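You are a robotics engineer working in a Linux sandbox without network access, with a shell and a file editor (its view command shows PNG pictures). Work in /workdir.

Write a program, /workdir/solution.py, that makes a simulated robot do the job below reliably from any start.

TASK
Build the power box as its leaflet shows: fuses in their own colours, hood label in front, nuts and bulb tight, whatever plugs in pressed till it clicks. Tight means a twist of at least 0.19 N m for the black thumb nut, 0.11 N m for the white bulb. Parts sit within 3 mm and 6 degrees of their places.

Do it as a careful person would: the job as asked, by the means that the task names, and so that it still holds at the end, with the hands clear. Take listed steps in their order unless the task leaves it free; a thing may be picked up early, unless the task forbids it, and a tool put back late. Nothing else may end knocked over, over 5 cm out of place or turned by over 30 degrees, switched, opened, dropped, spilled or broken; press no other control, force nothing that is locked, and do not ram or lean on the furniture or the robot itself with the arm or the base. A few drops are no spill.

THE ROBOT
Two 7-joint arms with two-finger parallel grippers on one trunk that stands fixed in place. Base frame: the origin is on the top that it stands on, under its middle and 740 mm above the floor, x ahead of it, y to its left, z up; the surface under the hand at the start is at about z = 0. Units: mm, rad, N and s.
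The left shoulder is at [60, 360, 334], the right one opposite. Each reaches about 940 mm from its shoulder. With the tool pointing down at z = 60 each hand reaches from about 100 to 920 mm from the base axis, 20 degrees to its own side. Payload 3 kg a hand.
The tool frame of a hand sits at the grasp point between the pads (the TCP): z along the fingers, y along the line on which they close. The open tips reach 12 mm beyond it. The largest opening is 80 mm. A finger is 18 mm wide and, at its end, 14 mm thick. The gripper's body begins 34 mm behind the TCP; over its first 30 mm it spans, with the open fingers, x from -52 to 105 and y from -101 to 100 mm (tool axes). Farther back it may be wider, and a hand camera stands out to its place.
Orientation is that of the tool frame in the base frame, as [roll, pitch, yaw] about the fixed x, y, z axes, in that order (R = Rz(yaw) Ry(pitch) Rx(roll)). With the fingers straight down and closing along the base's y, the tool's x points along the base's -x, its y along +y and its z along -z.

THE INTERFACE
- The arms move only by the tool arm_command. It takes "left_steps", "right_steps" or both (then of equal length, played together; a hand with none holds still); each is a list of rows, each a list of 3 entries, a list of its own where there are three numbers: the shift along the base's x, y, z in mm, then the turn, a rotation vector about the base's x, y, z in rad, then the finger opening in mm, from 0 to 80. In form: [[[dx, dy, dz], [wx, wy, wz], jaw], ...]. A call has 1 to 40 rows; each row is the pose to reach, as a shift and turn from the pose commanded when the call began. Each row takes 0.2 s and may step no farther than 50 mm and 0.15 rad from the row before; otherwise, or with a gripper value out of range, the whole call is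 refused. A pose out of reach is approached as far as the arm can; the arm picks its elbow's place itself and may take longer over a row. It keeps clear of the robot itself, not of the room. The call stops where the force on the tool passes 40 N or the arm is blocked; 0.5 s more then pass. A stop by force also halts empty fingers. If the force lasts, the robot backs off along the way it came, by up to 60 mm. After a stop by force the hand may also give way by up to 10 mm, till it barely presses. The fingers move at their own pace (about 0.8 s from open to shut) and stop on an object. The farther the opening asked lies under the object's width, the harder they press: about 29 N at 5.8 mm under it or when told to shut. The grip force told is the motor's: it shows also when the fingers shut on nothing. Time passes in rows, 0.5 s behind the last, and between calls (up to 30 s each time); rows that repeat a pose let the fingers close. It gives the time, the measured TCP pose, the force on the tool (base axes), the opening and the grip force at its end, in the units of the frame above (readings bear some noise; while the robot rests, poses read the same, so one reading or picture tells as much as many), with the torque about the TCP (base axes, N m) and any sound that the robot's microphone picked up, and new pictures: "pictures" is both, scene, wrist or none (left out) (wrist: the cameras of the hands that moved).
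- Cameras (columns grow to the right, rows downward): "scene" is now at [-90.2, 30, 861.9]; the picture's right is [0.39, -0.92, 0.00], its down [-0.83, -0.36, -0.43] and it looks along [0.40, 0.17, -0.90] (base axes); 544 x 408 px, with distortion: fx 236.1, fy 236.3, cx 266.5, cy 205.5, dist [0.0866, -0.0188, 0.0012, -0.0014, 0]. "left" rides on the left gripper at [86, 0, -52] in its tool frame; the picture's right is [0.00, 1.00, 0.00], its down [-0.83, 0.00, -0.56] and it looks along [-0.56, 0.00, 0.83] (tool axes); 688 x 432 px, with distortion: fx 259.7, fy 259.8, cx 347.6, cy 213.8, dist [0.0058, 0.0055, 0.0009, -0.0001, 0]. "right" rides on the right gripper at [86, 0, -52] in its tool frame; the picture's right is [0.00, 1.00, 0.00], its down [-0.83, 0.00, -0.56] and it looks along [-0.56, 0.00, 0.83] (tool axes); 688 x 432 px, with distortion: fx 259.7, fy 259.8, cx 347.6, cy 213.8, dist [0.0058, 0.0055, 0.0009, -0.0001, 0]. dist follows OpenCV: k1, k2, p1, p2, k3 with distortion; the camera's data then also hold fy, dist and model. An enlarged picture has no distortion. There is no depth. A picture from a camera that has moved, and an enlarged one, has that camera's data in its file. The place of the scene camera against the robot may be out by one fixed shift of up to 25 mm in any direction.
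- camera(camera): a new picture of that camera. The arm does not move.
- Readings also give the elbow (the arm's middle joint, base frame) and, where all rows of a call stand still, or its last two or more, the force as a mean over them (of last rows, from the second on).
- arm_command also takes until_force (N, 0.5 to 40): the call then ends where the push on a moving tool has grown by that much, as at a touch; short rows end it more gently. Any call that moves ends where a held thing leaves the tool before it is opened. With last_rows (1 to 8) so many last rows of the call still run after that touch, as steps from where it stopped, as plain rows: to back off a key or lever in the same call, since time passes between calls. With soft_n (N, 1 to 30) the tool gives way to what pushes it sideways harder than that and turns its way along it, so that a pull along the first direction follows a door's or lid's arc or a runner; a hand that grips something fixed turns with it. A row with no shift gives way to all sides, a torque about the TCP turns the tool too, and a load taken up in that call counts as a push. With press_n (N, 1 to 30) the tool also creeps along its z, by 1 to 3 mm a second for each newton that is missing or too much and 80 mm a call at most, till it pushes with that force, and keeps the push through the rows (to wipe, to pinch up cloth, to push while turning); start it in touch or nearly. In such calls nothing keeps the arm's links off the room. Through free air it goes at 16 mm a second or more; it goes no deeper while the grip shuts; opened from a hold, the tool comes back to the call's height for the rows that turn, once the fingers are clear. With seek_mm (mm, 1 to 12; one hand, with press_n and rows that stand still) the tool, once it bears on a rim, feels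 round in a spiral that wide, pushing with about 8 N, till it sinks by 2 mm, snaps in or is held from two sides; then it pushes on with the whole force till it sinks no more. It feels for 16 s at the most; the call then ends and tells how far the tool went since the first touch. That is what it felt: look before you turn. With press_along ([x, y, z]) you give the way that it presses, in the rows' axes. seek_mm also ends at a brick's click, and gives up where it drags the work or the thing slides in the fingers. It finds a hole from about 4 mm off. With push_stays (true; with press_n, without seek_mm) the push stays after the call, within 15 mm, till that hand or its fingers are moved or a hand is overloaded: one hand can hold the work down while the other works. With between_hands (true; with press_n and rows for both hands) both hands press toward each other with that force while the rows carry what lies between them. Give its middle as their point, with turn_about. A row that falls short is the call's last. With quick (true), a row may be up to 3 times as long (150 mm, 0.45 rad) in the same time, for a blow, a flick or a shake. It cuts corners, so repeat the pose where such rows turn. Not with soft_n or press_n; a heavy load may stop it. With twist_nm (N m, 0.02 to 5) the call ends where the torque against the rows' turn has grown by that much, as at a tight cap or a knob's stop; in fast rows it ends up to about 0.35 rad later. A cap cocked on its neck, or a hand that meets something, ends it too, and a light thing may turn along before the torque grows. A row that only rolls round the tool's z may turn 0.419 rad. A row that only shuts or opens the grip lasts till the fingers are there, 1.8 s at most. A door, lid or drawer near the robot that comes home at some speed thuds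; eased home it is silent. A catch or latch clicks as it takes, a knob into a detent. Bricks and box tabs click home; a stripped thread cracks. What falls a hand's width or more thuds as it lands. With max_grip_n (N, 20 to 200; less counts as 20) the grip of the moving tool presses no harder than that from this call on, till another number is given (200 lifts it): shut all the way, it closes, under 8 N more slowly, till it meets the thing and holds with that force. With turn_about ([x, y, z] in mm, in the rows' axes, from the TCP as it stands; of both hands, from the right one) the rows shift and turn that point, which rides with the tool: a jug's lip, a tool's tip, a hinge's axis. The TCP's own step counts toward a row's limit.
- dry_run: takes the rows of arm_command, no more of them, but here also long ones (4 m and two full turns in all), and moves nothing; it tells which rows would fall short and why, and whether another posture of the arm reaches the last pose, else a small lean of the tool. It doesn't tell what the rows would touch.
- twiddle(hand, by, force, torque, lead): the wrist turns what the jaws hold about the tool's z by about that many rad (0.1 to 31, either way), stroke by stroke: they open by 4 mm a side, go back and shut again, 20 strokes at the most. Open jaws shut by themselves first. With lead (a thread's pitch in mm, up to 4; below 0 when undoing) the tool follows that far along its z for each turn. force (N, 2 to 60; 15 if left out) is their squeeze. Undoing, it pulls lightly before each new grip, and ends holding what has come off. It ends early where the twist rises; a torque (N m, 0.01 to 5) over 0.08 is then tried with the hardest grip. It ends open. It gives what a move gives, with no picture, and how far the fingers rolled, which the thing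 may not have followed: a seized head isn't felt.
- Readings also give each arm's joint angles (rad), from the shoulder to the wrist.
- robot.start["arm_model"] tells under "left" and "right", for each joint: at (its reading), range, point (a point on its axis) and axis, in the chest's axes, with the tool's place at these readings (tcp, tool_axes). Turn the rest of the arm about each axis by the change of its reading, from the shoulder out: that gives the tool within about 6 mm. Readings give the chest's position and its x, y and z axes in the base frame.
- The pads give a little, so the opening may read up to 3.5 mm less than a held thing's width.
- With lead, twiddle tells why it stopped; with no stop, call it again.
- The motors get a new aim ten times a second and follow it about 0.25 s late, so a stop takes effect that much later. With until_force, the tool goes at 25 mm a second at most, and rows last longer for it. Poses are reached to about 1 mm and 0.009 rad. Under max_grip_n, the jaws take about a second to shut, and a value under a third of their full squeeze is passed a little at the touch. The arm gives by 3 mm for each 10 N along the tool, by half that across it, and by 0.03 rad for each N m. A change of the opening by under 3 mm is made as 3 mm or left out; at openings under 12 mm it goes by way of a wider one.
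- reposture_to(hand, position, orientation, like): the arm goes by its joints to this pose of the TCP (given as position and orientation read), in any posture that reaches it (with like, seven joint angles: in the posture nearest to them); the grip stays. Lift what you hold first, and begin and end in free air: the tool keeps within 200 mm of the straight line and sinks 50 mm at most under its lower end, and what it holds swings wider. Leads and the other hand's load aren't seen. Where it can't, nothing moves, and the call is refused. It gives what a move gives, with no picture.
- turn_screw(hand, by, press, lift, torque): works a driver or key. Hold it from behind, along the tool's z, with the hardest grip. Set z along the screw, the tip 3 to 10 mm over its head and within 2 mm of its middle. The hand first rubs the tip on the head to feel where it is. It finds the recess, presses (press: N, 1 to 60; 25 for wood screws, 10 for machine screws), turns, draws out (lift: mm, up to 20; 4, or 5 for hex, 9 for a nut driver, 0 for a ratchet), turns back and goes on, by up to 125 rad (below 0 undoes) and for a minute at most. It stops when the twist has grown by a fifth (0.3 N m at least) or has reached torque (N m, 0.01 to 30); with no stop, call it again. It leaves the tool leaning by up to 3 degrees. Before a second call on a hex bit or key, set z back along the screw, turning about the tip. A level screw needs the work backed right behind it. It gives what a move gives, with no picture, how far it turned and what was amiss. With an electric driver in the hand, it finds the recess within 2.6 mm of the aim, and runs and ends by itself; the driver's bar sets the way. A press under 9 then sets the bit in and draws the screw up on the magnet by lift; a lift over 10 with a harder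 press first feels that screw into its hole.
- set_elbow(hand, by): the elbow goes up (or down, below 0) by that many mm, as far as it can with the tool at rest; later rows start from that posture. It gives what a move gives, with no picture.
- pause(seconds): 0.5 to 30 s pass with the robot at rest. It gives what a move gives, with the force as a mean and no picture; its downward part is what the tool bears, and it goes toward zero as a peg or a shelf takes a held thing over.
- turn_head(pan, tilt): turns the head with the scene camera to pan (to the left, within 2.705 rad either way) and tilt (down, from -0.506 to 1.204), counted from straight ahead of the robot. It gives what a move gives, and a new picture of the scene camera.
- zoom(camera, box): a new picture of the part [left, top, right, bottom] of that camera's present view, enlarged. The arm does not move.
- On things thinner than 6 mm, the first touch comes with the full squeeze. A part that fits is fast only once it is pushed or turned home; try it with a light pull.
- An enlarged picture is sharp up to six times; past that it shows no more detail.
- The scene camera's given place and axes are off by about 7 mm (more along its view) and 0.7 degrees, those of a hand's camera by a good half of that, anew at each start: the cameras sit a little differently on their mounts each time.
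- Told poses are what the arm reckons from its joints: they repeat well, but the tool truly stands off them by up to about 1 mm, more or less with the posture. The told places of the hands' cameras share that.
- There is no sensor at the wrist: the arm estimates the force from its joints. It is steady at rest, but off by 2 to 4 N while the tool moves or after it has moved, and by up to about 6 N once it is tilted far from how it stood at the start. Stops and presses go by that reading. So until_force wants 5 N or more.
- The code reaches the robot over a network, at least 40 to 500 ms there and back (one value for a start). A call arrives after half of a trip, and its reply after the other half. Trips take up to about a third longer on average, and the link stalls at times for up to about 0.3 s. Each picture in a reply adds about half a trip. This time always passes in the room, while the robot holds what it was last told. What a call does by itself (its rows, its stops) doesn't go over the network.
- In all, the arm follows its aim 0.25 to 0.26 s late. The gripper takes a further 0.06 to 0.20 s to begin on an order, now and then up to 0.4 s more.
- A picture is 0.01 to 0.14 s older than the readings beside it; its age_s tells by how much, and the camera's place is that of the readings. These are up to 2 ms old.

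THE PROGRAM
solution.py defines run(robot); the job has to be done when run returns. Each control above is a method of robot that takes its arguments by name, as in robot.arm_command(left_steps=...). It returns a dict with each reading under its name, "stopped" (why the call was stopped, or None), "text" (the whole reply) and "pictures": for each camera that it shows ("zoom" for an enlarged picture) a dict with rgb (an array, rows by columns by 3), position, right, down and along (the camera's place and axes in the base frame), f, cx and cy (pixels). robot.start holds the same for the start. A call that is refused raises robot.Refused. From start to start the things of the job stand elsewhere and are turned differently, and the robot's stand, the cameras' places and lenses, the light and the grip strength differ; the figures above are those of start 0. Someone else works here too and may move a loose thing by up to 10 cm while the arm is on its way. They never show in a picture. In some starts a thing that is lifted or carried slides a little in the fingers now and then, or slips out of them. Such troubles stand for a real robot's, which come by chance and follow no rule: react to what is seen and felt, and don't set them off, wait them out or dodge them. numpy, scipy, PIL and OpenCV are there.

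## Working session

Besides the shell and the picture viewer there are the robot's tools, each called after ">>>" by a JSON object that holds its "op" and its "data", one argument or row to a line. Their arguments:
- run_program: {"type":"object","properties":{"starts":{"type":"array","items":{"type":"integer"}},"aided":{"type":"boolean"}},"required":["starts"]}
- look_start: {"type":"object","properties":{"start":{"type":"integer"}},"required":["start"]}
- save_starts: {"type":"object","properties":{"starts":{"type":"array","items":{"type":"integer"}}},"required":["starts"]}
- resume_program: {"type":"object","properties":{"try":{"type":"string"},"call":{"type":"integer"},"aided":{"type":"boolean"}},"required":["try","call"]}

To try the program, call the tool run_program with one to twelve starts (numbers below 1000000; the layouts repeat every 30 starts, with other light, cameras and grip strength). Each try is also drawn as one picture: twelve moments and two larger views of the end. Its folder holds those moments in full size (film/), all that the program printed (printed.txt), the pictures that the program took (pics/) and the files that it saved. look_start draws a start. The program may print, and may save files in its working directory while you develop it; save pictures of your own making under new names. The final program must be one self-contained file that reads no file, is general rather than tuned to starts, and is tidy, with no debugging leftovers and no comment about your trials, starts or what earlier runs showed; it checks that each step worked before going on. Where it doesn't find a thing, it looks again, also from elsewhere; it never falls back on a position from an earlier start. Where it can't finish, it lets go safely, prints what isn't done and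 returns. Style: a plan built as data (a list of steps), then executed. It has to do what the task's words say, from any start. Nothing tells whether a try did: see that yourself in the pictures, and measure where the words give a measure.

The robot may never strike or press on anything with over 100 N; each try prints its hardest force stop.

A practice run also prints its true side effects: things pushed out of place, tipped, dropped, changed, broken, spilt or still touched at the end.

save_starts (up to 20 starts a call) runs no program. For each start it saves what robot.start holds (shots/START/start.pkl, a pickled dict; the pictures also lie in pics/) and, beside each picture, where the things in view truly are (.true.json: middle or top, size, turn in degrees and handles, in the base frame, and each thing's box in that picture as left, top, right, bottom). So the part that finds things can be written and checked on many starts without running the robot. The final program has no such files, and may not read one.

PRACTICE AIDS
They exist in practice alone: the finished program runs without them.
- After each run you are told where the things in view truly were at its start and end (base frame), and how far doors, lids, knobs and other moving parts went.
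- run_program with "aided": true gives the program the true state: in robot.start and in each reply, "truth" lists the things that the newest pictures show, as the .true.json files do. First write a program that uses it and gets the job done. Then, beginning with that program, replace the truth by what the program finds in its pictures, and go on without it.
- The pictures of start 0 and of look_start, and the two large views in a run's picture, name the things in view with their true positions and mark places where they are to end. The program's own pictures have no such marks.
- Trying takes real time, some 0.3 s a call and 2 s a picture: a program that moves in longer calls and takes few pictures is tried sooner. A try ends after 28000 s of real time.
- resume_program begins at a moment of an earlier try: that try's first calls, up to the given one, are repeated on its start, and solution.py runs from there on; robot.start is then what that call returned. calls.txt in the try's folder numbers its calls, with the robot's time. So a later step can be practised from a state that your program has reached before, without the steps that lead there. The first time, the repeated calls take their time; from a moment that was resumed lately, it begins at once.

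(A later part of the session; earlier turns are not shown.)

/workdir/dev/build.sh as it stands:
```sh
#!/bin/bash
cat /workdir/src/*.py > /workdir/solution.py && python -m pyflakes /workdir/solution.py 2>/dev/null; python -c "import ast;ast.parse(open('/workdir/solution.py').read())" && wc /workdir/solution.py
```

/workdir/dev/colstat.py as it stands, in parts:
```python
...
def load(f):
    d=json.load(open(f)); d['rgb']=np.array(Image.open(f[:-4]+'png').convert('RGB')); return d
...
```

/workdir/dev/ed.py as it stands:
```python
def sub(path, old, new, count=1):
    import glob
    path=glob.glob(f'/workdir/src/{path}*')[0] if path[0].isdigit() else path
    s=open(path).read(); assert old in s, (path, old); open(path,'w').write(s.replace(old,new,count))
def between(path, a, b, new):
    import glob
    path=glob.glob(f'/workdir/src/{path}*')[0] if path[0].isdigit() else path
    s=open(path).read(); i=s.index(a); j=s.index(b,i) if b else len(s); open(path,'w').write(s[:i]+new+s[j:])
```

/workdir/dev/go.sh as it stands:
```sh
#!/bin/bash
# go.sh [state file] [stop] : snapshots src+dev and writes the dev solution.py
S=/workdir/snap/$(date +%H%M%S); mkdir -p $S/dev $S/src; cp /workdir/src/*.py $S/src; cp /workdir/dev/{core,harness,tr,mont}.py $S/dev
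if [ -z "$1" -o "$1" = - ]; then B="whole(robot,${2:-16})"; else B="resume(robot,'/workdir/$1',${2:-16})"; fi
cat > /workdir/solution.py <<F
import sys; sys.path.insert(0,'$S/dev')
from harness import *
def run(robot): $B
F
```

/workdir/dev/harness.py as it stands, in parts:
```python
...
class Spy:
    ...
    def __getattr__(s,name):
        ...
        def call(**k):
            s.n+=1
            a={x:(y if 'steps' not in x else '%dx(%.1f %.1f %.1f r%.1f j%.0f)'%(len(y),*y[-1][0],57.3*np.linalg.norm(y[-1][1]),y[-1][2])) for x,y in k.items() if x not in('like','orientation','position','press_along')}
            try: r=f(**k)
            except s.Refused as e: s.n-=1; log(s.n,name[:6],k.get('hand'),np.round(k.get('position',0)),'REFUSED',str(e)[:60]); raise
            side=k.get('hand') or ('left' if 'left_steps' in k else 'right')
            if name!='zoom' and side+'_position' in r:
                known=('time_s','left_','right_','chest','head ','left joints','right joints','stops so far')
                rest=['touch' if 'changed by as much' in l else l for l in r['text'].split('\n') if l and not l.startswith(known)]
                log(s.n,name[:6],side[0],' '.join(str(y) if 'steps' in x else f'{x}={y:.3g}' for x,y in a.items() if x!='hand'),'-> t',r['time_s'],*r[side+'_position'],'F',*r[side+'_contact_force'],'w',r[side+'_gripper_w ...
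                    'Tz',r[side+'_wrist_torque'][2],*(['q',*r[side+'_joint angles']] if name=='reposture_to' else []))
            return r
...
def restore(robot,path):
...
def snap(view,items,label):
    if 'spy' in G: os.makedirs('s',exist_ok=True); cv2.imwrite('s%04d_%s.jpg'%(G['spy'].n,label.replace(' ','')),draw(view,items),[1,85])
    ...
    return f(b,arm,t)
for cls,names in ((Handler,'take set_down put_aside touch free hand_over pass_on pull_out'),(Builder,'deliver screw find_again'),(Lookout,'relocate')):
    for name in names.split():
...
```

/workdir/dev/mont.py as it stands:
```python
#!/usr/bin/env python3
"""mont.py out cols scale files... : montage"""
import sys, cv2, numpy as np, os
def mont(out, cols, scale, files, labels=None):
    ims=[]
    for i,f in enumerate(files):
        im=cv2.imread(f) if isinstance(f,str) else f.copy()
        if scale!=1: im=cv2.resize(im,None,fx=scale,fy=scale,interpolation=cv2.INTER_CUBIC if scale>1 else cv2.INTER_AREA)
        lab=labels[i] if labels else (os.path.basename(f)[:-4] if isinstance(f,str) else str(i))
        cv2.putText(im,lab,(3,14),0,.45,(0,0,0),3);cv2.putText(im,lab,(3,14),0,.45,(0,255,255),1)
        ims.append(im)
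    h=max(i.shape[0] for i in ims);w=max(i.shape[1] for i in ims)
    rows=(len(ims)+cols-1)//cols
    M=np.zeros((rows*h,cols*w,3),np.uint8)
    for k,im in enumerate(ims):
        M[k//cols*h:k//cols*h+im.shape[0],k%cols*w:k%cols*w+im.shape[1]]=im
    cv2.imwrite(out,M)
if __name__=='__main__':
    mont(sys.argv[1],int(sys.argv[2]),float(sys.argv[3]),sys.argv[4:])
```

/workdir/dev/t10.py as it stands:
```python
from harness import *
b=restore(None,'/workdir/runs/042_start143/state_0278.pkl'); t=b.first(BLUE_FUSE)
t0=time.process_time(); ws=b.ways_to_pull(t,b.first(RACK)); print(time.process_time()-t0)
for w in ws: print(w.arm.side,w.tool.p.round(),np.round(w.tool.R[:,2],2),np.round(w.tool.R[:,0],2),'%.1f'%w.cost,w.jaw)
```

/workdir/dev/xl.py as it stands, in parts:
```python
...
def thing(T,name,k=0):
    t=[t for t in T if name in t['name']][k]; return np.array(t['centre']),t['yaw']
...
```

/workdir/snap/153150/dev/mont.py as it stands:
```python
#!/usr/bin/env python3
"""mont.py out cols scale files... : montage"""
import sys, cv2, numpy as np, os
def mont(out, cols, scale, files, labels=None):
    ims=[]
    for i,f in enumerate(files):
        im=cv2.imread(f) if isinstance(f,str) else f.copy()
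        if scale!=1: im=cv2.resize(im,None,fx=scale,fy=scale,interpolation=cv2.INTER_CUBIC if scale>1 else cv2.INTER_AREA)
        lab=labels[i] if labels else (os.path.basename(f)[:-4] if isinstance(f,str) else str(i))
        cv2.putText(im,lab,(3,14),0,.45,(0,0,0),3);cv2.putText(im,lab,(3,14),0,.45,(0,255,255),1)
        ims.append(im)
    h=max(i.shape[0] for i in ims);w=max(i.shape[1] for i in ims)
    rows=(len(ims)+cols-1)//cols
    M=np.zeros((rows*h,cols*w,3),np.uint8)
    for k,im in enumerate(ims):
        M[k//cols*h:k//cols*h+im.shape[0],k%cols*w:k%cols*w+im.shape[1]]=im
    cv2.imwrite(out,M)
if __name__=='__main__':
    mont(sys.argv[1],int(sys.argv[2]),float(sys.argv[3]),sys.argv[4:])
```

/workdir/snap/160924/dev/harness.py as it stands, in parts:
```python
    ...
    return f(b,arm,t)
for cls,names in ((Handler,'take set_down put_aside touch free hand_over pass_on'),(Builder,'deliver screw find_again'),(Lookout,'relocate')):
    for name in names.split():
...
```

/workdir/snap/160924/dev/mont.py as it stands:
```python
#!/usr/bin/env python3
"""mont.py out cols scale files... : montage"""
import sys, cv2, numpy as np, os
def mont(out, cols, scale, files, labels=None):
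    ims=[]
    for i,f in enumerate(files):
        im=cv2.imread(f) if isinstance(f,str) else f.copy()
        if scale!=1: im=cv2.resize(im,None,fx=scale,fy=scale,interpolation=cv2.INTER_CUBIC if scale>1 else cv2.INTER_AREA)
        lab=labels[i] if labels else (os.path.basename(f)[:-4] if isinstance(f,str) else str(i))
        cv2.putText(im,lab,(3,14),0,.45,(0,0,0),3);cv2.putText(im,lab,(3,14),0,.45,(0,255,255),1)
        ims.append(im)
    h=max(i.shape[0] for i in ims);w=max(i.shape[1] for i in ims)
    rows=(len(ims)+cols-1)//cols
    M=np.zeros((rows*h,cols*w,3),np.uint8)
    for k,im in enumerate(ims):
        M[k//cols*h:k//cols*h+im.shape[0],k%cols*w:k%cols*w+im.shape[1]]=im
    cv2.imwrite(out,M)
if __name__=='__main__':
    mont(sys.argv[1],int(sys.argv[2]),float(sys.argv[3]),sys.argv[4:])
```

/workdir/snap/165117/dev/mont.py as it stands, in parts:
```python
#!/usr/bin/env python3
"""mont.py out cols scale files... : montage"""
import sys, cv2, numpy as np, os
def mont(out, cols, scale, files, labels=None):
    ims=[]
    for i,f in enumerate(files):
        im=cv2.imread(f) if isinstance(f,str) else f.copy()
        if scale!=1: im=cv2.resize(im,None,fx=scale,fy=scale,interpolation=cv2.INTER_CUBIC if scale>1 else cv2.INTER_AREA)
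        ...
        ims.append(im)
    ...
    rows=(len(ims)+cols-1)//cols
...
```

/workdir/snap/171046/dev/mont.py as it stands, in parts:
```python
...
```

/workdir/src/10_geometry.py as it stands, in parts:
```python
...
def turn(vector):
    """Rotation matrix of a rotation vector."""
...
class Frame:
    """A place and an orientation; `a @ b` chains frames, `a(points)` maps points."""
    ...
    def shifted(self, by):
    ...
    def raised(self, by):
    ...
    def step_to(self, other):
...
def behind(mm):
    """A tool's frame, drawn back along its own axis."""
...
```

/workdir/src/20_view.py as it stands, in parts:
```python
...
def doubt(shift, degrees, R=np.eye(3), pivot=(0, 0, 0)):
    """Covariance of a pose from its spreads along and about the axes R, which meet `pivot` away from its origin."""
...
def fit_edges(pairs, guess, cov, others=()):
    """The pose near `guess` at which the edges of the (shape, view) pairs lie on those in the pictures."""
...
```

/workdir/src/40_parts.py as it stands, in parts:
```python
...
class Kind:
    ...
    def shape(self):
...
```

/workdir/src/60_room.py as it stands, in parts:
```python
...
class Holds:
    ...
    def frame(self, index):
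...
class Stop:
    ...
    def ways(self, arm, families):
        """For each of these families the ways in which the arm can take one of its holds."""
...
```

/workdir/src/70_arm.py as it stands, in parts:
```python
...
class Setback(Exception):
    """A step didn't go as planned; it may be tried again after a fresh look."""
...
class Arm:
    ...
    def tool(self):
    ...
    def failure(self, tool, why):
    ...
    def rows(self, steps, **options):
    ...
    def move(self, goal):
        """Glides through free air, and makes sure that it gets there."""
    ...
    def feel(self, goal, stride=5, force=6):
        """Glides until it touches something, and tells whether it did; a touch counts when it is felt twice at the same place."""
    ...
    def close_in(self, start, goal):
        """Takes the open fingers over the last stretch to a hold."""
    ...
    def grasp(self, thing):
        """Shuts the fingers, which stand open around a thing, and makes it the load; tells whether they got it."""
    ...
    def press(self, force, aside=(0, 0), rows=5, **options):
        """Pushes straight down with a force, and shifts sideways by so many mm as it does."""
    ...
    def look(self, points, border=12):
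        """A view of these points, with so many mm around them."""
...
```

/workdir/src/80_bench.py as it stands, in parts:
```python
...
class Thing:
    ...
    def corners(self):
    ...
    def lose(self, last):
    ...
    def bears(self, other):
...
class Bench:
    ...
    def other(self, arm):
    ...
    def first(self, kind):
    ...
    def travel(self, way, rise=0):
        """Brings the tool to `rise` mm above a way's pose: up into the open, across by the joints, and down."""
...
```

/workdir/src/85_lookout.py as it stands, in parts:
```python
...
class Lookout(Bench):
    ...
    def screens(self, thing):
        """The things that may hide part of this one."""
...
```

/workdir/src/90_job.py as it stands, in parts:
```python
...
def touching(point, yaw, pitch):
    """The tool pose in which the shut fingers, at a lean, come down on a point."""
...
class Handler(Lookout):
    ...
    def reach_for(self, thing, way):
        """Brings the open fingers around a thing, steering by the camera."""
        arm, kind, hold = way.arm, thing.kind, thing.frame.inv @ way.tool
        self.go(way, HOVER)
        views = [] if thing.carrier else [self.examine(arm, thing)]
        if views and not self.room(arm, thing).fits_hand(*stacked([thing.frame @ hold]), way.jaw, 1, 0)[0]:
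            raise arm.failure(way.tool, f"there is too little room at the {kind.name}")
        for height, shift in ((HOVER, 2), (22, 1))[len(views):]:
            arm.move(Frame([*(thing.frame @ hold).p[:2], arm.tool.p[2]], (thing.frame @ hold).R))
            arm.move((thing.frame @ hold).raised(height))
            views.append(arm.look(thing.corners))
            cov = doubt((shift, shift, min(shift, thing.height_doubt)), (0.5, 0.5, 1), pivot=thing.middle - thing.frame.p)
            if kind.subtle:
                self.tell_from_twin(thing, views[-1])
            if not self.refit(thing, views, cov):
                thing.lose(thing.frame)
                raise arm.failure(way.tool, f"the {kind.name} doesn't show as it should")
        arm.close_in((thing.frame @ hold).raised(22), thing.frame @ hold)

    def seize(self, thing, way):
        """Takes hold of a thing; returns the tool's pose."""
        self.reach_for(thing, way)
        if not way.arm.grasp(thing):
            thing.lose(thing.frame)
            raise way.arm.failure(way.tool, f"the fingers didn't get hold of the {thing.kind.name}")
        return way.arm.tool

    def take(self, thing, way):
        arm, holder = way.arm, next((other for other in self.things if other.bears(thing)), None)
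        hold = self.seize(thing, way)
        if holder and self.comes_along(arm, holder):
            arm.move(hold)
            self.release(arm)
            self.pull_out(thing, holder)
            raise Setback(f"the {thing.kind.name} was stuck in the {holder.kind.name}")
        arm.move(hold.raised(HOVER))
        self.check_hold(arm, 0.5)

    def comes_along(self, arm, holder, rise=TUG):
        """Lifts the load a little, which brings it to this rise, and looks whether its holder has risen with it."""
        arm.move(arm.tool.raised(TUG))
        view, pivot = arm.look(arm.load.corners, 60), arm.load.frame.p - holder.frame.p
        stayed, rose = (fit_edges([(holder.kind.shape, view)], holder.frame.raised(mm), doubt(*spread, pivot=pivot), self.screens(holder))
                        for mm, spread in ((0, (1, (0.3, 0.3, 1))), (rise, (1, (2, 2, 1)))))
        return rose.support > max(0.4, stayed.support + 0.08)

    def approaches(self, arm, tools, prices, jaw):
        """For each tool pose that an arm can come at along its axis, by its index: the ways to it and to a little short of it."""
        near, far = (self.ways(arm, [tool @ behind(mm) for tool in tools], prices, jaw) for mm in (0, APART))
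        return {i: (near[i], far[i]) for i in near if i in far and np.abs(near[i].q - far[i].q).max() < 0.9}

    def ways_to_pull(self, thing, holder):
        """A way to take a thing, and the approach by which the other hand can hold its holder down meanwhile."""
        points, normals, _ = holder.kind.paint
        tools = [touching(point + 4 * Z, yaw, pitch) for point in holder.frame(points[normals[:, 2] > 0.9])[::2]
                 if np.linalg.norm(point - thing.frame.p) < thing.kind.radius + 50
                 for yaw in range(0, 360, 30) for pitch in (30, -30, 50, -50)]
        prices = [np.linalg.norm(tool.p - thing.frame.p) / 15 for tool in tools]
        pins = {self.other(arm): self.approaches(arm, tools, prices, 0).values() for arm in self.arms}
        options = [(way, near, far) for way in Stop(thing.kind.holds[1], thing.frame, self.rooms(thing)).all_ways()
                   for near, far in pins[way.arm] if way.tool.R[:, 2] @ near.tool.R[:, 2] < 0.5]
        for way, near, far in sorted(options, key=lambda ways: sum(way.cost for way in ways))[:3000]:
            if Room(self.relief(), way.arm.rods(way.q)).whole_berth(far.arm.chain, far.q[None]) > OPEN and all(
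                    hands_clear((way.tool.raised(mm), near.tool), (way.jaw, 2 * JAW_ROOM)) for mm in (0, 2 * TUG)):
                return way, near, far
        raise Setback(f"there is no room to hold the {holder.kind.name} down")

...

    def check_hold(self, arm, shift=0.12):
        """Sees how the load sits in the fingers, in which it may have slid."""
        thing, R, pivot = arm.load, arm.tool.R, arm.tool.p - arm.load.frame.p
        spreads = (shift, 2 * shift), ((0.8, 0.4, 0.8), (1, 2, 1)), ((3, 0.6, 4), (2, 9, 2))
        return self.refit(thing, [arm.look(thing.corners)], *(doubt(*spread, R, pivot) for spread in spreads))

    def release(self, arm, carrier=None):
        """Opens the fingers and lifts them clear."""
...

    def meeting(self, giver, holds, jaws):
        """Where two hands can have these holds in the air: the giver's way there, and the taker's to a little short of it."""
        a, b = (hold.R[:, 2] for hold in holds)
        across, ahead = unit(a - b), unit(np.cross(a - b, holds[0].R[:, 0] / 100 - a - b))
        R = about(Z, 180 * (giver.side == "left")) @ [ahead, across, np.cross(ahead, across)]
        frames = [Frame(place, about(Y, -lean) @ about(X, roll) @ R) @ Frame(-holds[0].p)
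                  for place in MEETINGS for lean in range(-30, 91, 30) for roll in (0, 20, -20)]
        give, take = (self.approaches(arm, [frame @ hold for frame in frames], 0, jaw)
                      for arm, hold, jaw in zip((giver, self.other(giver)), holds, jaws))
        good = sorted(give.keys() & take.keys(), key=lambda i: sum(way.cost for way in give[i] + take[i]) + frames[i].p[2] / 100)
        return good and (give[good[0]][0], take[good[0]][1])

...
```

>>> {"op": "resume_program", "data": {
  "try": "runs/042_start143",
  "call": 278
}}

```text
start 143: the program crashed; ended at 352 s after 16 calls; force stops 0; side effects: bb fuse blue is still touched; picture: runs/045_start143/film.png
truly, at the start (base frame, mm): power box chassis middle [290.0, 148.0, 51.0], turned -94.0 degrees; large blue cell middle [269.0, -367.0, 34.0], turned 175.0 degrees; large blue cell middle [377.0, -47.0, 34.0], turned -63.0 degrees; large blue cell middle [352.0, -339.0, 34.0], turned -116.0 degrees; large blue cell middle [151.0, -246.0, 34.0], turned 133.0 degrees; large blue cell middle [175.0, -67.0, 34.0], turned 56.0 degrees; large blue cell middle [492.0, -336.0, 34.0], turned 168.0 degrees; contact plate middle [478.0, 266.0, 9.0], turned -97.0 degrees; red fuse middle [447.0, 53.0, 15.0], turned 42.0 degrees; blue fuse middle [460.0, -162.0, 26.0], turned 177.0 degrees; yellow relay middle [156.0, -177.0, 20.0], turned -18.0 degrees; charger board middle [477.0, -199.0, 34.0], turned -93.0 degrees; black thumb nut middle [414.0, 135.0, 8.0], turned -114.0 degrees; black thumb nut middle [412.0, 74.0, 8.0], turned 72.0 degrees; orange hood middle [291.0, 569.0, 68.0], turned -62.0 degrees; red isolator plug middle [475.0, -250.0, 27.0], turned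 -93.0 degrees
truly, at the end (base frame, mm): power box chassis middle [290.0, 148.0, 51.0], turned -94.0 degrees; large blue cell middle [264.0, 150.0, 48.0], turned 88.0 degrees; large blue cell middle [269.0, 229.0, 48.0], turned -60.0 degrees; large blue cell middle [267.0, 190.0, 48.0], turned 140.0 degrees; large blue cell middle [317.0, 147.0, 48.0], turned 147.0 degrees; large blue cell middle [321.0, 227.0, 48.0], turned 1.0 degrees; large blue cell middle [320.0, 186.0, 48.0], turned -117.0 degrees; contact plate middle [478.0, 266.0, 9.0], turned -97.0 degrees; red fuse middle [243.0, 73.0, 35.0], turned -94.0 degrees; blue fuse middle [462.0, -164.0, 26.0], turned 177.0 degrees; yellow relay middle [156.0, -177.0, 20.0], turned -18.0 degrees; charger board middle [479.0, -200.0, 34.0], turned -92.0 degrees; black thumb nut middle [414.0, 135.0, 8.0], turned -114.0 degrees; black thumb nut middle [412.0, 74.0, 8.0], turned 72.0 degrees; orange hood middle [291.0, 569.0, 68.0], turned -62.0 degrees; red isolator plug middle [477.0, -251.0, 27.0], turned -92.0 degrees
start [ 454.3 -161.2   37.9] [ -2.9 -37.3 179.9] [-0.4, -0.2, 1.9] [-0.02, 0.13, 0.08] 8.4
pressed [ 454.6 -161.7   37.8] [ -2.9 -37.5 179.8] [-2.3, 3.5, 14.8] [0.07, 0.11, 0.02] 8.4
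Traceback (most recent call last):
  File "solution.py", line 11, in run
    arm.rows([np.r_[0,0,0,axis*np.radians(2*(i+1))] for i in range(5)],press_n=15,press_along=[0,0,-1],turn_about=listed(corner-arm.tool.p)); rep(k)
    ~~~~~~~~^^^^^^^^^^^^^^^^^^^^^^^^^^^^^^^^^^^^^^^^^^^^^^^^^^^^^^^^^^^^^^^^^^^^^^^^^^^^^^^^^^^^^^^^^^^^^^^^^^^^^^^^^^^^^^^^^^^^^^^^^^^^^^^^
  File "/workdir/snap/171544/dev/../src/70_arm.py", line 104, in rows
    return self.order("arm_command", **{f"{self.side}_steps": rows}, **options)
           ~~~~~~~~~~^^^^^^^^^^^^^^^^^^^^^^^^^^^^^^^^^^^^^^^^^^^^^^^^^^^^^^^^^^
  File "/workdir/snap/171544/dev/../src/70_arm.py", line 88, in order
    reply = getattr(self.robot, control)(**arguments)
  File "/workdir/snap/171544/dev/harness.py", line 21, in call
    log(s.n,name[:6],side[0],' '.join(str(y) if 'steps' in x else f'{x}={y:.3g}' for x,y in a.items() if x!='hand'),'-> t',r['time_s'],*r[side+'_position'],'F',*r[side+'_contact_force'],'w',r[side+'_gripper_width'],r[side+'_grip_force'],*rest,
                             ~~~~~~~~^^^^^^^^^^^^^^^^^^^^^^^^^^^^^^^^^^^^^^^^^^^^^^^^^^^^^^^^^^^^^^^^^^^^^^^^^^^^^^
  File "/workdir/snap/171544/dev/harness.py", line 21, in <genexpr>
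    log(s.n,name[:6],side[0],' '.join(str(y) if 'steps' in x else f'{x}={y:.3g}' for x,y in a.items() if x!='hand'),'-> t',r['time_s'],*r[side+'_position'],'F',*r[side+'_contact_force'],'w',r[side+'_gripper_width'],r[side+'_grip_force'],*rest,
                                                                        ^^^^^^^
TypeError: unsupported format string passed to list.__format__
```

```bash
cd /workdir; S=$(ls -d snap/* | tail -1); sed -i "s/'position','press_along')/'position','press_along','turn_about')/" dev/harness.py $S/dev/harness.py; grep -c turn_about $S/dev/harness.py
```

```text
1
```

>>> {"op": "resume_program", "data": {
  "try": "runs/042_start143",
  "call": 278
}}

```text
start 143: the program ran to its end; ended at 362 s after 29 calls; force stops 0; side effects: bb fuse blue is still touched; bb card is still touched; picture: runs/046_start143/film.png
truly, at the start (base frame, mm): power box chassis middle [290.0, 148.0, 51.0], turned -94.0 degrees; large blue cell middle [269.0, -367.0, 34.0], turned 175.0 degrees; large blue cell middle [377.0, -47.0, 34.0], turned -63.0 degrees; large blue cell middle [352.0, -339.0, 34.0], turned -116.0 degrees; large blue cell middle [151.0, -246.0, 34.0], turned 133.0 degrees; large blue cell middle [175.0, -67.0, 34.0], turned 56.0 degrees; large blue cell middle [492.0, -336.0, 34.0], turned 168.0 degrees; contact plate middle [478.0, 266.0, 9.0], turned -97.0 degrees; red fuse middle [447.0, 53.0, 15.0], turned 42.0 degrees; blue fuse middle [460.0, -162.0, 26.0], turned 177.0 degrees; yellow relay middle [156.0, -177.0, 20.0], turned -18.0 degrees; charger board middle [477.0, -199.0, 34.0], turned -93.0 degrees; black thumb nut middle [414.0, 135.0, 8.0], turned -114.0 degrees; black thumb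 nut middle [412.0, 74.0, 8.0], turned 72.0 degrees; orange hood middle [291.0, 569.0, 68.0], turned -62.0 degrees; red isolator plug middle [475.0, -250.0, 27.0], turned -93.0 degrees
truly, at the end (base frame, mm): power box chassis middle [290.0, 148.0, 51.0], turned -94.0 degrees; large blue cell middle [264.0, 150.0, 48.0], turned 88.0 degrees; large blue cell middle [269.0, 229.0, 48.0], turned -60.0 degrees; large blue cell middle [267.0, 190.0, 48.0], turned 140.0 degrees; large blue cell middle [317.0, 147.0, 48.0], turned 147.0 degrees; large blue cell middle [321.0, 227.0, 48.0], turned 1.0 degrees; large blue cell middle [320.0, 186.0, 48.0], turned -117.0 degrees; contact plate middle [478.0, 266.0, 9.0], turned -97.0 degrees; red fuse middle [243.0, 73.0, 35.0], turned -94.0 degrees; blue fuse middle [477.0, -165.0, 44.0], turned 177.0 degrees; yellow relay middle [156.0, -177.0, 20.0], turned -18.0 degrees; charger board middle [495.0, -202.0, 51.0], turned -92.0 degrees; black thumb nut middle [414.0, 135.0, 8.0], turned -114.0 degrees; black thumb nut middle [412.0, 74.0, 8.0], turned 72.0 degrees; orange hood middle [291.0, 569.0, 68.0], turned -62.0 degrees; red isolator plug middle [491.0, -253.0, 44.0], turned -92.0 degrees
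start [ 454.6 -161.9   37.7] [ -3.1 -37.2 179.4] [-0.4, -0.1, 1.5] [0.01, 0.11, -0.01] 8.4
pressed [ 455.1 -162.4   37.7] [ -3.  -37.4 179.4] [-2.5, 4.4, 16.5] [0.14, 0.1, -0.03] 8.4
0 [ 457.3 -163.6   37. ] [ -3.2 -27.8 179.5] [-3.8, 0.5, 9.9] [0.11, -0.43, 0.18] 8.6
1 [ 460.6 -164.6   36.6] [ -3.1 -18.  179.5] [-2.8, 0.3, 12.4] [0.07, -0.29, 0.22] 8.4
2 [ 463.7 -165.1   36. ] [ -3.2  -8.1 179.5] [-3.3, -1.0, 11.4] [-0.06, -0.44, 0.09] 8.6
3 [ 466.6 -165.1   35.6] [ -3.4   2.1 179.5] [-5.4, 1.6, 11.9] [0.07, -0.54, 0.11] 8.6
4 [ 470.1 -165.4   34.9] [ -3.6  12.1 179.3] [-4.5, -3.0, 12.2] [0.17, -0.53, 0.09] 8.6
5 [ 473.8 -165.8   35.7] [ -3.6  21.1 179.1] [-5.7, 1.2, 15.9] [0.05, -0.91, -0.02] 8.6
up [ 474.1 -165.6   52. ] [ -3.4  21.1 179.5] [0.5, -0.2, -4.4] [-0.03, 0.12, 0.1] 8.6
```

```bash
cd /workdir; rm -f dev/v/a.png; python dev/mont.py dev/v/a.png 3 0.6 runs/046_start143/s*_x.jpg
```

```text
(no output)
```

View /workdir/dev/v/a.png

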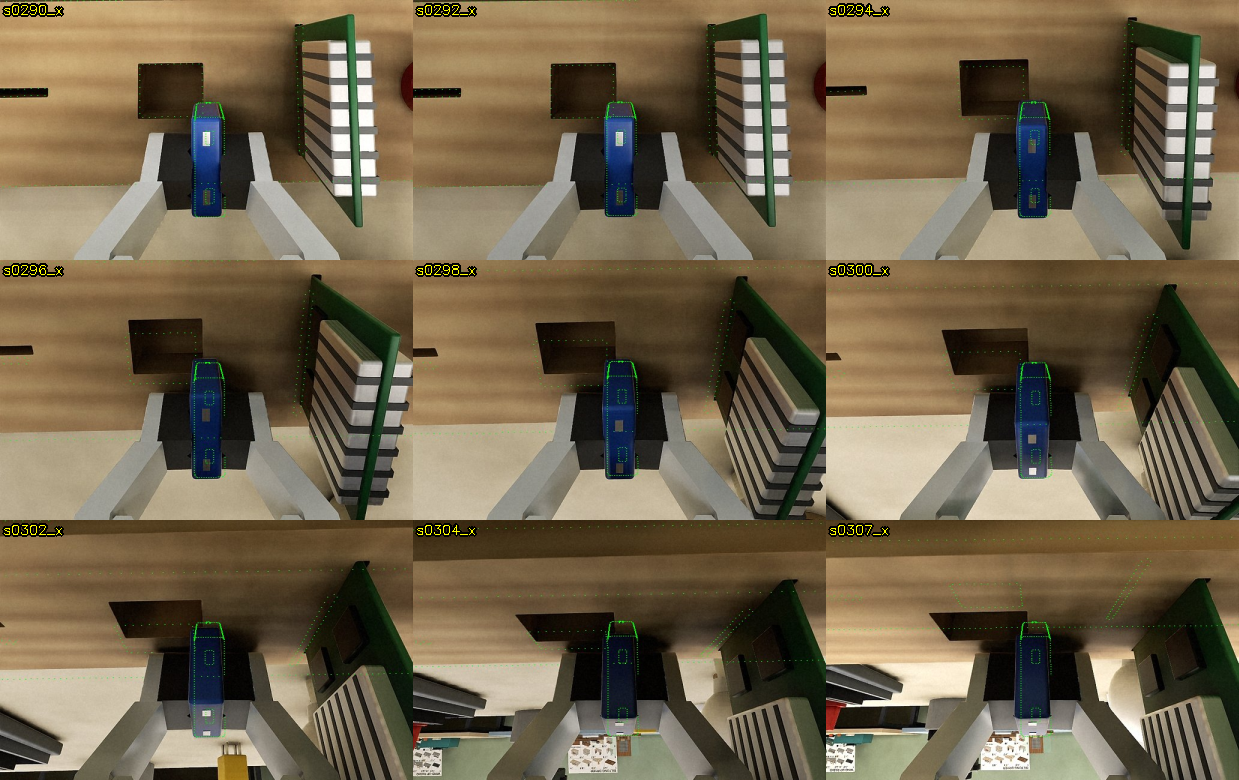

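```bash
cd /workdir/dev; python - <<'E'
from ed import *
between('90','        points, normals, _ = holder.kind.paint','        pins = {',
'''        (points, normals, _), half = holder.kind.paint, holder.kind.shape.corners.max(0)[:2]
        points, stuck = points[normals[:, 2] > 0.9], holder.frame.inv(thing.frame.p)[:2]
        leverages = np.minimum((half + points[:, :2]) / (half + stuck), (half - points[:, :2]) / (half - stuck)).min(1)
        tools, prices = zip(*((touching(point + 4 * Z, yaw, pitch), 30 * (1 - leverage))
                              for point, leverage in zip(holder.frame(points), leverages) if leverage > 0.55
                              for yaw in range(0, 360, 30) for pitch in (25, -25, 50, -50)))
''')
E
python t10.py
```

```text
5.201743586
right [ 460. -169.   51.] [ 0.02  0.24 -0.97] [-0.04 -0.97 -0.24] 1.4 35
left [460. -87.  36.] [-0.   -0.77 -0.64] [-0.   -0.64  0.77] 17.3 0
left [460.  28. 133.] [-0.   -0.77 -0.64] [-0.   -0.64  0.77] 13.9 0
```

```bash
cd /workdir; dev/go.sh runs/042_start143/state_0278.pkl 8; S=$(ls -d snap/* | tail -1); cat > solution.py <<E
import sys; sys.path.insert(0,'/workdir/$S/dev')
from harness import *
def run(robot):
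    b=restore(robot,'/workdir/runs/042_start143/state_0278.pkl'); t=b.first(BLUE_FUSE); rack=b.first(RACK)
    way,near,far=b.ways_to_pull(t,rack); arm,pin=way.arm,far.arm
    hold=b.seize(t,way); base=t.frame; axis=base.R[:,1]*np.sign(base.R[1,1]); centre=base(np.array([0,0,8.]))
    def rep(l):
        R=arm.readings; print(l,arm.tool,R[arm.side+'_contact_force'],R[arm.side+'_wrist_torque'],arm.opening,'pin',pin.tool.p,R[pin.side+'_contact_force']); snap(arm.look(t.corners,25),[(t.kind.shape,t.frame),(RACK.shape,rack.frame)],'x')
    b.travel(far); pin.move(near.tool); pin.feel(near.tool.raised(-10),3); pin.press(30,push_stays=True); rep('pinned')
    for k,(a,z) in enumerate([(4,3),(8,4),(12,5),(0,6),(-8,7),(0,9),(10,11),(0,13),(-8,15),(0,18),(0,24)]):
        goal=(Frame(centre,turn(axis*np.radians(a)))@hold.shifted(-centre)).raised(z)
        st=arm.tool.step_to(goal); s=arm.rows([st*(i+1)/4 for i in range(4)]); rep((a,z,s[:20]))
E
```

```text
(no output)
```

>>> {"op": "resume_program", "data": {
  "try": "runs/042_start143",
  "call": 278
}}

```text
start 143: the program crashed; ended at 387 s after 33 calls; force stops 0; side effects: bb holder is still touched; picture: runs/047_start143/film.png
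truly, at the start (base frame, mm): power box chassis middle [290.0, 148.0, 51.0], turned -94.0 degrees; large blue cell middle [269.0, -367.0, 34.0], turned 175.0 degrees; large blue cell middle [377.0, -47.0, 34.0], turned -63.0 degrees; large blue cell middle [352.0, -339.0, 34.0], turned -116.0 degrees; large blue cell middle [151.0, -246.0, 34.0], turned 133.0 degrees; large blue cell middle [175.0, -67.0, 34.0], turned 56.0 degrees; large blue cell middle [492.0, -336.0, 34.0], turned 168.0 degrees; contact plate middle [478.0, 266.0, 9.0], turned -97.0 degrees; red fuse middle [447.0, 53.0, 15.0], turned 42.0 degrees; blue fuse middle [460.0, -162.0, 26.0], turned 177.0 degrees; yellow relay middle [156.0, -177.0, 20.0], turned -18.0 degrees; charger board middle [477.0, -199.0, 34.0], turned -93.0 degrees; black thumb nut middle [414.0, 135.0, 8.0], turned -114.0 degrees; black thumb nut middle [412.0, 74.0, 8.0], turned 72.0 degrees; orange hood middle [291.0, 569.0, 68.0], turned -62.0 degrees; red isolator plug middle [475.0, -250.0, 27.0], turned -93.0 degrees
truly, at the end (base frame, mm): power box chassis middle [290.0, 148.0, 51.0], turned -94.0 degrees; large blue cell middle [264.0, 150.0, 48.0], turned 88.0 degrees; large blue cell middle [269.0, 229.0, 48.0], turned -60.0 degrees; large blue cell middle [267.0, 190.0, 48.0], turned 140.0 degrees; large blue cell middle [317.0, 147.0, 48.0], turned 147.0 degrees; large blue cell middle [321.0, 227.0, 48.0], turned 1.0 degrees; large blue cell middle [320.0, 186.0, 48.0], turned -117.0 degrees; contact plate middle [478.0, 266.0, 9.0], turned -97.0 degrees; red fuse middle [243.0, 73.0, 35.0], turned -94.0 degrees; blue fuse middle [459.0, -163.0, 26.0], turned 174.0 degrees; yellow relay middle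 [156.0, -177.0, 20.0], turned -18.0 degrees; charger board middle [474.0, -199.0, 34.0], turned -94.0 degrees; black thumb nut middle [414.0, 135.0, 8.0], turned -114.0 degrees; black thumb nut middle [412.0, 74.0, 8.0], turned 72.0 degrees; orange hood middle [291.0, 569.0, 68.0], turned -62.0 degrees; red isolator plug middle [470.0, -251.0, 27.0], turned -96.0 degrees
pinned [ 459.4 -163.7   51.8] [ -94.4   14.1 -179.3] [-0.8, -0.6, 0.2] [-0.07, -0.09, 0.06] 27.9 pin [462.2 -88.4  34.5] [-2.0, 0.9, 30.0]
(4, 3, '') [ 460.5 -163.9   52.4] [-95.1  13.8 177. ] [-1.1, 1.6, -3.8] [-0.12, -0.22, 0.29] 27.9 pin [462.2 -88.4  34.5] [-2.0, 0.9, 30.2]
Traceback (most recent call last):
  File "solution.py", line 12, in run
    st=arm.tool.step_to(goal); s=arm.rows([st*(i+1)/4 for i in range(4)]); rep((a,z,s[:20]))
                                 ~~~~~~~~^^^^^^^^^^^^^^^^^^^^^^^^^^^^^^^^
  File "/workdir/snap/171928/dev/../src/70_arm.py", line 104, in rows
    return self.order("arm_command", **{f"{self.side}_steps": rows}, **options)
           ~~~~~~~~~~^^^^^^^^^^^^^^^^^^^^^^^^^^^^^^^^^^^^^^^^^^^^^^^^^^^^^^^^^^
  File "/workdir/snap/171928/dev/../src/70_arm.py", line 99, in order
    raise Setback(f"the {thing.kind.name} slipped out of the fingers")
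core.Setback: the blue fuse slipped out of the fingers
```

```bash
cd /workdir; rm -f dev/v/a.png; python dev/mont.py dev/v/a.png 4 0.45 runs/047_start143/s*_x.jpg
```

```text
(no output)
```

View /workdir/dev/v/a.png

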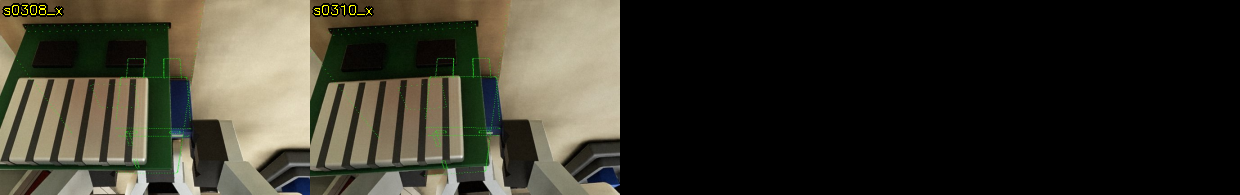

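```bash
cd /workdir/dev; python - <<'E'
from ed import *
sub('90','''                   for near, far in pins[way.arm] if way''','''                   if way.tool.p[2] < thing.top[2] - 4 for near, far in pins[way.arm] if way''')
E
python t10.py; cd ..; S=$(ls -d snap/* | tail -1); cp src/*.py $S/src/
```

```text
2.967847388
right [ 461. -165.   35.] [ 0.02  0.24 -0.97] [-0.04 -0.97 -0.24] 2.1 35
left [460. -87.  36.] [-0.   -0.77 -0.64] [-0.   -0.64  0.77] 17.3 0
left [460.  28. 133.] [-0.   -0.77 -0.64] [-0.   -0.64  0.77] 13.9 0
```

>>> {"op": "resume_program", "data": {
  "try": "runs/042_start143",
  "call": 278
}}

```text
start 143: the program crashed; ended at 358 s after 11 calls; force stops 0; side effects: none; picture: runs/048_start143/film.png
truly, at the start (base frame, mm): power box chassis middle [290.0, 148.0, 51.0], turned -94.0 degrees; large blue cell middle [269.0, -367.0, 34.0], turned 175.0 degrees; large blue cell middle [377.0, -47.0, 34.0], turned -63.0 degrees; large blue cell middle [352.0, -339.0, 34.0], turned -116.0 degrees; large blue cell middle [151.0, -246.0, 34.0], turned 133.0 degrees; large blue cell middle [175.0, -67.0, 34.0], turned 56.0 degrees; large blue cell middle [492.0, -336.0, 34.0], turned 168.0 degrees; contact plate middle [478.0, 266.0, 9.0], turned -97.0 degrees; red fuse middle [447.0, 53.0, 15.0], turned 42.0 degrees; blue fuse middle [460.0, -162.0, 26.0], turned 177.0 degrees; yellow relay middle [156.0, -177.0, 20.0], turned -18.0 degrees; charger board middle [477.0, -199.0, 34.0], turned -93.0 degrees; black thumb nut middle [414.0, 135.0, 8.0], turned -114.0 degrees; black thumb nut middle [412.0, 74.0, 8.0], turned 72.0 degrees; orange hood middle [291.0, 569.0, 68.0], turned -62.0 degrees; red isolator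 plug middle [475.0, -250.0, 27.0], turned -93.0 degrees
truly, at the end (base frame, mm): power box chassis middle [290.0, 148.0, 51.0], turned -94.0 degrees; large blue cell middle [264.0, 150.0, 48.0], turned 88.0 degrees; large blue cell middle [269.0, 229.0, 48.0], turned -60.0 degrees; large blue cell middle [267.0, 190.0, 48.0], turned 140.0 degrees; large blue cell middle [317.0, 147.0, 48.0], turned 147.0 degrees; large blue cell middle [321.0, 227.0, 48.0], turned 1.0 degrees; large blue cell middle [320.0, 186.0, 48.0], turned -117.0 degrees; contact plate middle [478.0, 266.0, 9.0], turned -97.0 degrees; red fuse middle [243.0, 73.0, 35.0], turned -94.0 degrees; blue fuse middle [460.0, -162.0, 26.0], turned 177.0 degrees; yellow relay middle [156.0, -177.0, 20.0], turned -18.0 degrees; charger board middle [477.0, -199.0, 34.0], turned -93.0 degrees; black thumb nut middle [414.0, 135.0, 8.0], turned -114.0 degrees; black thumb nut middle [412.0, 74.0, 8.0], turned 72.0 degrees; orange hood middle [291.0, 569.0, 68.0], turned -62.0 degrees; red isolator plug middle [475.0, -250.0, 27.0], turned -93.0 degrees
Traceback (most recent call last):
  File "solution.py", line 6, in run
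    hold=b.seize(t,way); base=t.frame; axis=base.R[:,1]*np.sign(base.R[1,1]); centre=base(np.array([0,0,8.]))
  File "/workdir/snap/171928/dev/../src/90_job.py", line 45, in seize
    self.reach_for(thing, way)
    ~~~~~~~~~~~~~~^^^^^^^^^^^^
  File "/workdir/snap/171928/dev/../src/90_job.py", line 28, in reach_for
    views = [] if thing.carrier else [self.examine(arm, thing)]
                                      ~~~~~~~~~~~~^^^^^^^^^^^^
  File "/workdir/snap/171928/dev/harness.py", line 53, in <lambda>
    f=getattr(cls,name); setattr(cls,name,lambda *a,**k:g(f,*a,**k))
                                                        ~^^^^^^^^^^
  File "/workdir/snap/171928/dev/harness.py", line 91, in _
    return f(b,arm,t)
  File "/workdir/snap/171928/dev/../src/85_lookout.py", line 121, in examine
    raise Setback(f"the {kind.name} isn't where it was")
core.Setback: the blue fuse isn't where it was
```

```bash
cd /workdir; rm -f dev/v/a.png; python dev/mont.py dev/v/a.png 4 0.45 runs/048_start143/s*_x.jpg
```

```text
[ WARN:0@0.007] global loadsave.cpp:275 findDecoder imread_('runs/048_start143/s*_x.jpg'): can't open/read file: check file path/integrity
Traceback (most recent call last):
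  File "/workdir/dev/mont.py", line 19, in <module>
    mont(sys.argv[1],int(sys.argv[2]),float(sys.argv[3]),sys.argv[4:])
    ~~~~^^^^^^^^^^^^^^^^^^^^^^^^^^^^^^^^^^^^^^^^^^^^^^^^^^^^^^^^^^^^^^
  File "/workdir/dev/mont.py", line 8, in mont
    if scale!=1: im=cv2.resize(im,None,fx=scale,fy=scale,interpolation=cv2.INTER_CUBIC if scale>1 else cv2.INTER_AREA)
                    ~~~~~~~~~~^^^^^^^^^^^^^^^^^^^^^^^^^^^^^^^^^^^^^^^^^^^^^^^^^^^^^^^^^^^^^^^^^^^^^^^^^^^^^^^^^^^^^^^^
cv2.error: OpenCV(4.12.0) /io/opencv/modules/imgproc/src/resize.cpp:4208: error: (-215:Assertion failed) !ssize.empty() in function 'resize'
```

View /workdir/dev/v/a.png

```text
The path /workdir/dev/v/a.png does not exist. Please provide a valid path.
```

```bash
cd /workdir; python - <<'E'
s=open('solution.py').read()
s=s.replace("hold=b.seize(t,way);","t.put(Frame((459.5,-162,8.3),t.frame.R)); way.tool=Frame((460,-164,35.5),way.tool.R); b.go(way,HOVER); arm.close_in(way.tool.raised(22),way.tool); print(arm.grasp(t)); hold=arm.tool;")
open('solution.py','w').write(s)
E
```

```text
(no output)
```

>>> {"op": "resume_program", "data": {
  "try": "runs/042_start143",
  "call": 278
}}

```text
start 143: the program ran to its end; ended at 397 s after 46 calls; force stops 0; side effects: bb holder is still touched; bb fuse blue is still touched; picture: runs/049_start143/film.png
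truly, at the start (base frame, mm): power box chassis middle [290.0, 148.0, 51.0], turned -94.0 degrees; large blue cell middle [269.0, -367.0, 34.0], turned 175.0 degrees; large blue cell middle [377.0, -47.0, 34.0], turned -63.0 degrees; large blue cell middle [352.0, -339.0, 34.0], turned -116.0 degrees; large blue cell middle [151.0, -246.0, 34.0], turned 133.0 degrees; large blue cell middle [175.0, -67.0, 34.0], turned 56.0 degrees; large blue cell middle [492.0, -336.0, 34.0], turned 168.0 degrees; contact plate middle [478.0, 266.0, 9.0], turned -97.0 degrees; red fuse middle [447.0, 53.0, 15.0], turned 42.0 degrees; blue fuse middle [460.0, -162.0, 26.0], turned 177.0 degrees; yellow relay middle [156.0, -177.0, 20.0], turned -18.0 degrees; charger board middle [477.0, -199.0, 34.0], turned -93.0 degrees; black thumb nut middle [414.0, 135.0, 8.0], turned -114.0 degrees; black thumb nut middle [412.0, 74.0, 8.0], turned 72.0 degrees; orange hood middle [291.0, 569.0, 68.0], turned -62.0 degrees; red isolator plug middle [475.0, -250.0, 27.0], turned -93.0 degrees
truly, at the end (base frame, mm): power box chassis middle [290.0, 148.0, 51.0], turned -94.0 degrees; large blue cell middle [264.0, 150.0, 48.0], turned 88.0 degrees; large blue cell middle [269.0, 229.0, 48.0], turned -60.0 degrees; large blue cell middle [267.0, 190.0, 48.0], turned 140.0 degrees; large blue cell middle [317.0, 147.0, 48.0], turned 147.0 degrees; large blue cell middle [321.0, 227.0, 48.0], turned 1.0 degrees; large blue cell middle [320.0, 186.0, 48.0], turned -117.0 degrees; contact plate middle [478.0, 266.0, 9.0], turned -97.0 degrees; red fuse middle [243.0, 73.0, 35.0], turned -94.0 degrees; blue fuse middle [459.0, -162.0, 31.0], turned 176.0 degrees; yellow relay middle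 [156.0, -177.0, 20.0], turned -18.0 degrees; charger board middle [476.0, -198.0, 39.0], turned -93.0 degrees; black thumb nut middle [414.0, 135.0, 8.0], turned -114.0 degrees; black thumb nut middle [412.0, 74.0, 8.0], turned 72.0 degrees; orange hood middle [291.0, 569.0, 68.0], turned -62.0 degrees; red isolator plug middle [473.0, -250.0, 33.0], turned -93.0 degrees
True
pinned [ 459.5 -163.7   35.2] [ -92.5   13.8 -179.3] [-0.4, 0.7, -1.2] [-0.1, -0.04, 0.1] 28.6 pin [461.6 -88.3  34.3] [-3.1, 0.4, 29.7]
(4, 3, '') [ 460.8 -163.7   35.8] [-93.2  13.8 177.7] [0.7, 1.0, -7.4] [0.09, -0.57, 0.11] 28.6 pin [462.1 -88.4  34.3] [-1.6, -0.5, 29.5]
(8, 4, '') [ 462.4 -164.1   37. ] [-94.1  13.6 173.8] [-0.2, 2.9, -14.3] [-0.2, -1.12, 0.34] 28.6 pin [462.9 -88.6  35.2] [-1.1, -0.8, 31.4]
(12, 5, '') [ 463.3 -164.    39.7] [-95.9  13.3 167.9] [0.1, 2.8, -19.7] [-0.15, -0.91, 0.28] 29.5 pin [462.6 -88.6  34.7] [-0.7, -0.2, 28.1]
(0, 6, '') [ 460.5 -163.9   41.9] [-93.7  14.1 178. ] [1.8, 3.8, -14.2] [-0.11, 0.51, 0.07] 28.4 pin [461.  -88.7  35. ] [-5.1, 0.6, 31.0]
(-8, 7, '') [ 458.2 -164.2   44.1] [ -90.5   13.7 -171.2] [1.4, 1.8, -10.6] [0.01, 0.55, -0.23] 29.3 pin [461.  -89.4  35.9] [-6.9, 1.0, 27.2]
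(0, 9, '') [ 460.2 -164.5   43.8] [ -92.3   13.7 -177.8] [4.0, -2.2, -12.5] [-0.05, 0.15, -0.02] 28.6 pin [462.6 -89.6  34.5] [-1.6, -1.7, 30.5]
(10, 11, '') [ 462.3 -164.5   46.4] [-94.7  13.5 171.4] [3.3, -2.4, -13.7] [-0.11, -0.6, -0.01] 28.6 pin [462.7 -89.5  34.4] [-1.9, -1.2, 31.3]
(0, 13, '') [ 460.1 -164.4   48.5] [-93.   13.8 179.5] [5.6, -2.5, -11.0] [-0.02, 0.35, -0.03] 28.2 pin [462.1 -89.4  34.6] [-3.6, -0.3, 31.3]
(-8, 15, '') [ 457.2 -163.9   50.4] [ -90.7   13.7 -171.5] [4.8, -1.3, -9.5] [-0.15, 0.43, -0.26] 28.4 pin [461.5 -89.5  34.7] [-4.1, 1.1, 29.0]
(0, 18, '') [ 459.2 -164.2   51.4] [ -92.3   14.  -178.2] [3.1, -4.5, -14.6] [0.03, -0.07, -0.25] 27.9 pin [462.1 -89.2  34.5] [-1.4, -1.5, 28.5]
(0, 24, '') [ 458.9 -162.8   55.7] [ -92.4   13.6 -179.6] [3.1, -1.7, -20.7] [-0.12, -0.01, -0.19] 27.9 pin [461.9 -88.5  36.5] [-3.1, 0.4, 29.1]
```

```bash
cd /workdir/dev; python - <<'E'
from ed import *
between('90','    def seize(self','    def check_hold',
'''    def take(self, thing, way):
        arm, holder = way.arm, next((other for other in self.things if other.bears(thing)), None)
        self.reach_for(thing, way)
        hold = arm.tool
        if not arm.grasp(thing):
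            thing.lose(thing.frame)
            raise arm.failure(way.tool, f"the fingers didn't get hold of the {thing.kind.name}")
        if holder and self.comes_along(arm, holder):
            arm.move(hold)
            self.release(arm)
            raise arm.failure(hold, f"the {thing.kind.name} is stuck in the {holder.kind.name}")
        arm.move(hold.raised(HOVER))
        self.check_hold(arm, 0.5)

    def comes_along(self, arm, holder):
        """Lifts the load a little and looks whether its holder has risen with it."""
        arm.move(arm.tool.raised(TUG))
        pairs, pivot = [(holder.kind.shape, arm.look(arm.load.corners, 60))], arm.load.frame.p - holder.frame.p
        stayed, rose = (fit_edges(pairs, holder.frame.raised(rise), doubt(1, (tilt, tilt, 1), pivot=pivot), self.screens(holder))
                        for rise, tilt in ((0, 0.3), (TUG, 2)))
        return rose.support > max(0.45, stayed.support + 0.1)

''')
sub('90','''    def meeting(self''','''    def approaches(self, arm, tools, jaw):
        """For each tool pose that an arm can come at along its axis, by its index: the ways to it and to a little short of it."""
        near, far = (self.ways(arm, [tool @ behind(mm) for tool in tools], 0, jaw) for mm in (0, APART))
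        return {i: (near[i], far[i]) for i in near if i in far and np.abs(near[i].q - far[i].q).max() < 0.9}

    def meeting(self''')
sub('90','[frame @ hold for frame in frames], 0, jaw)','[frame @ hold for frame in frames], jaw)')
sub('85','''            thing.lose(thing.frame)
            raise Setback(f"the {kind.name} isn't where it was")
        thing.put(kind.nearest''','''            thing.lose(thing.frame)
            raise arm.failure(arm.tool, f"the {kind.name} isn't where it was")
        thing.put(kind.nearest''')
sub('harness.py',"pass_on pull_out'","pass_on'")
E
cd ..; dev/build.sh; dev/go.sh -
```

```text
  2479  14726 124529 /workdir/solution.py
```

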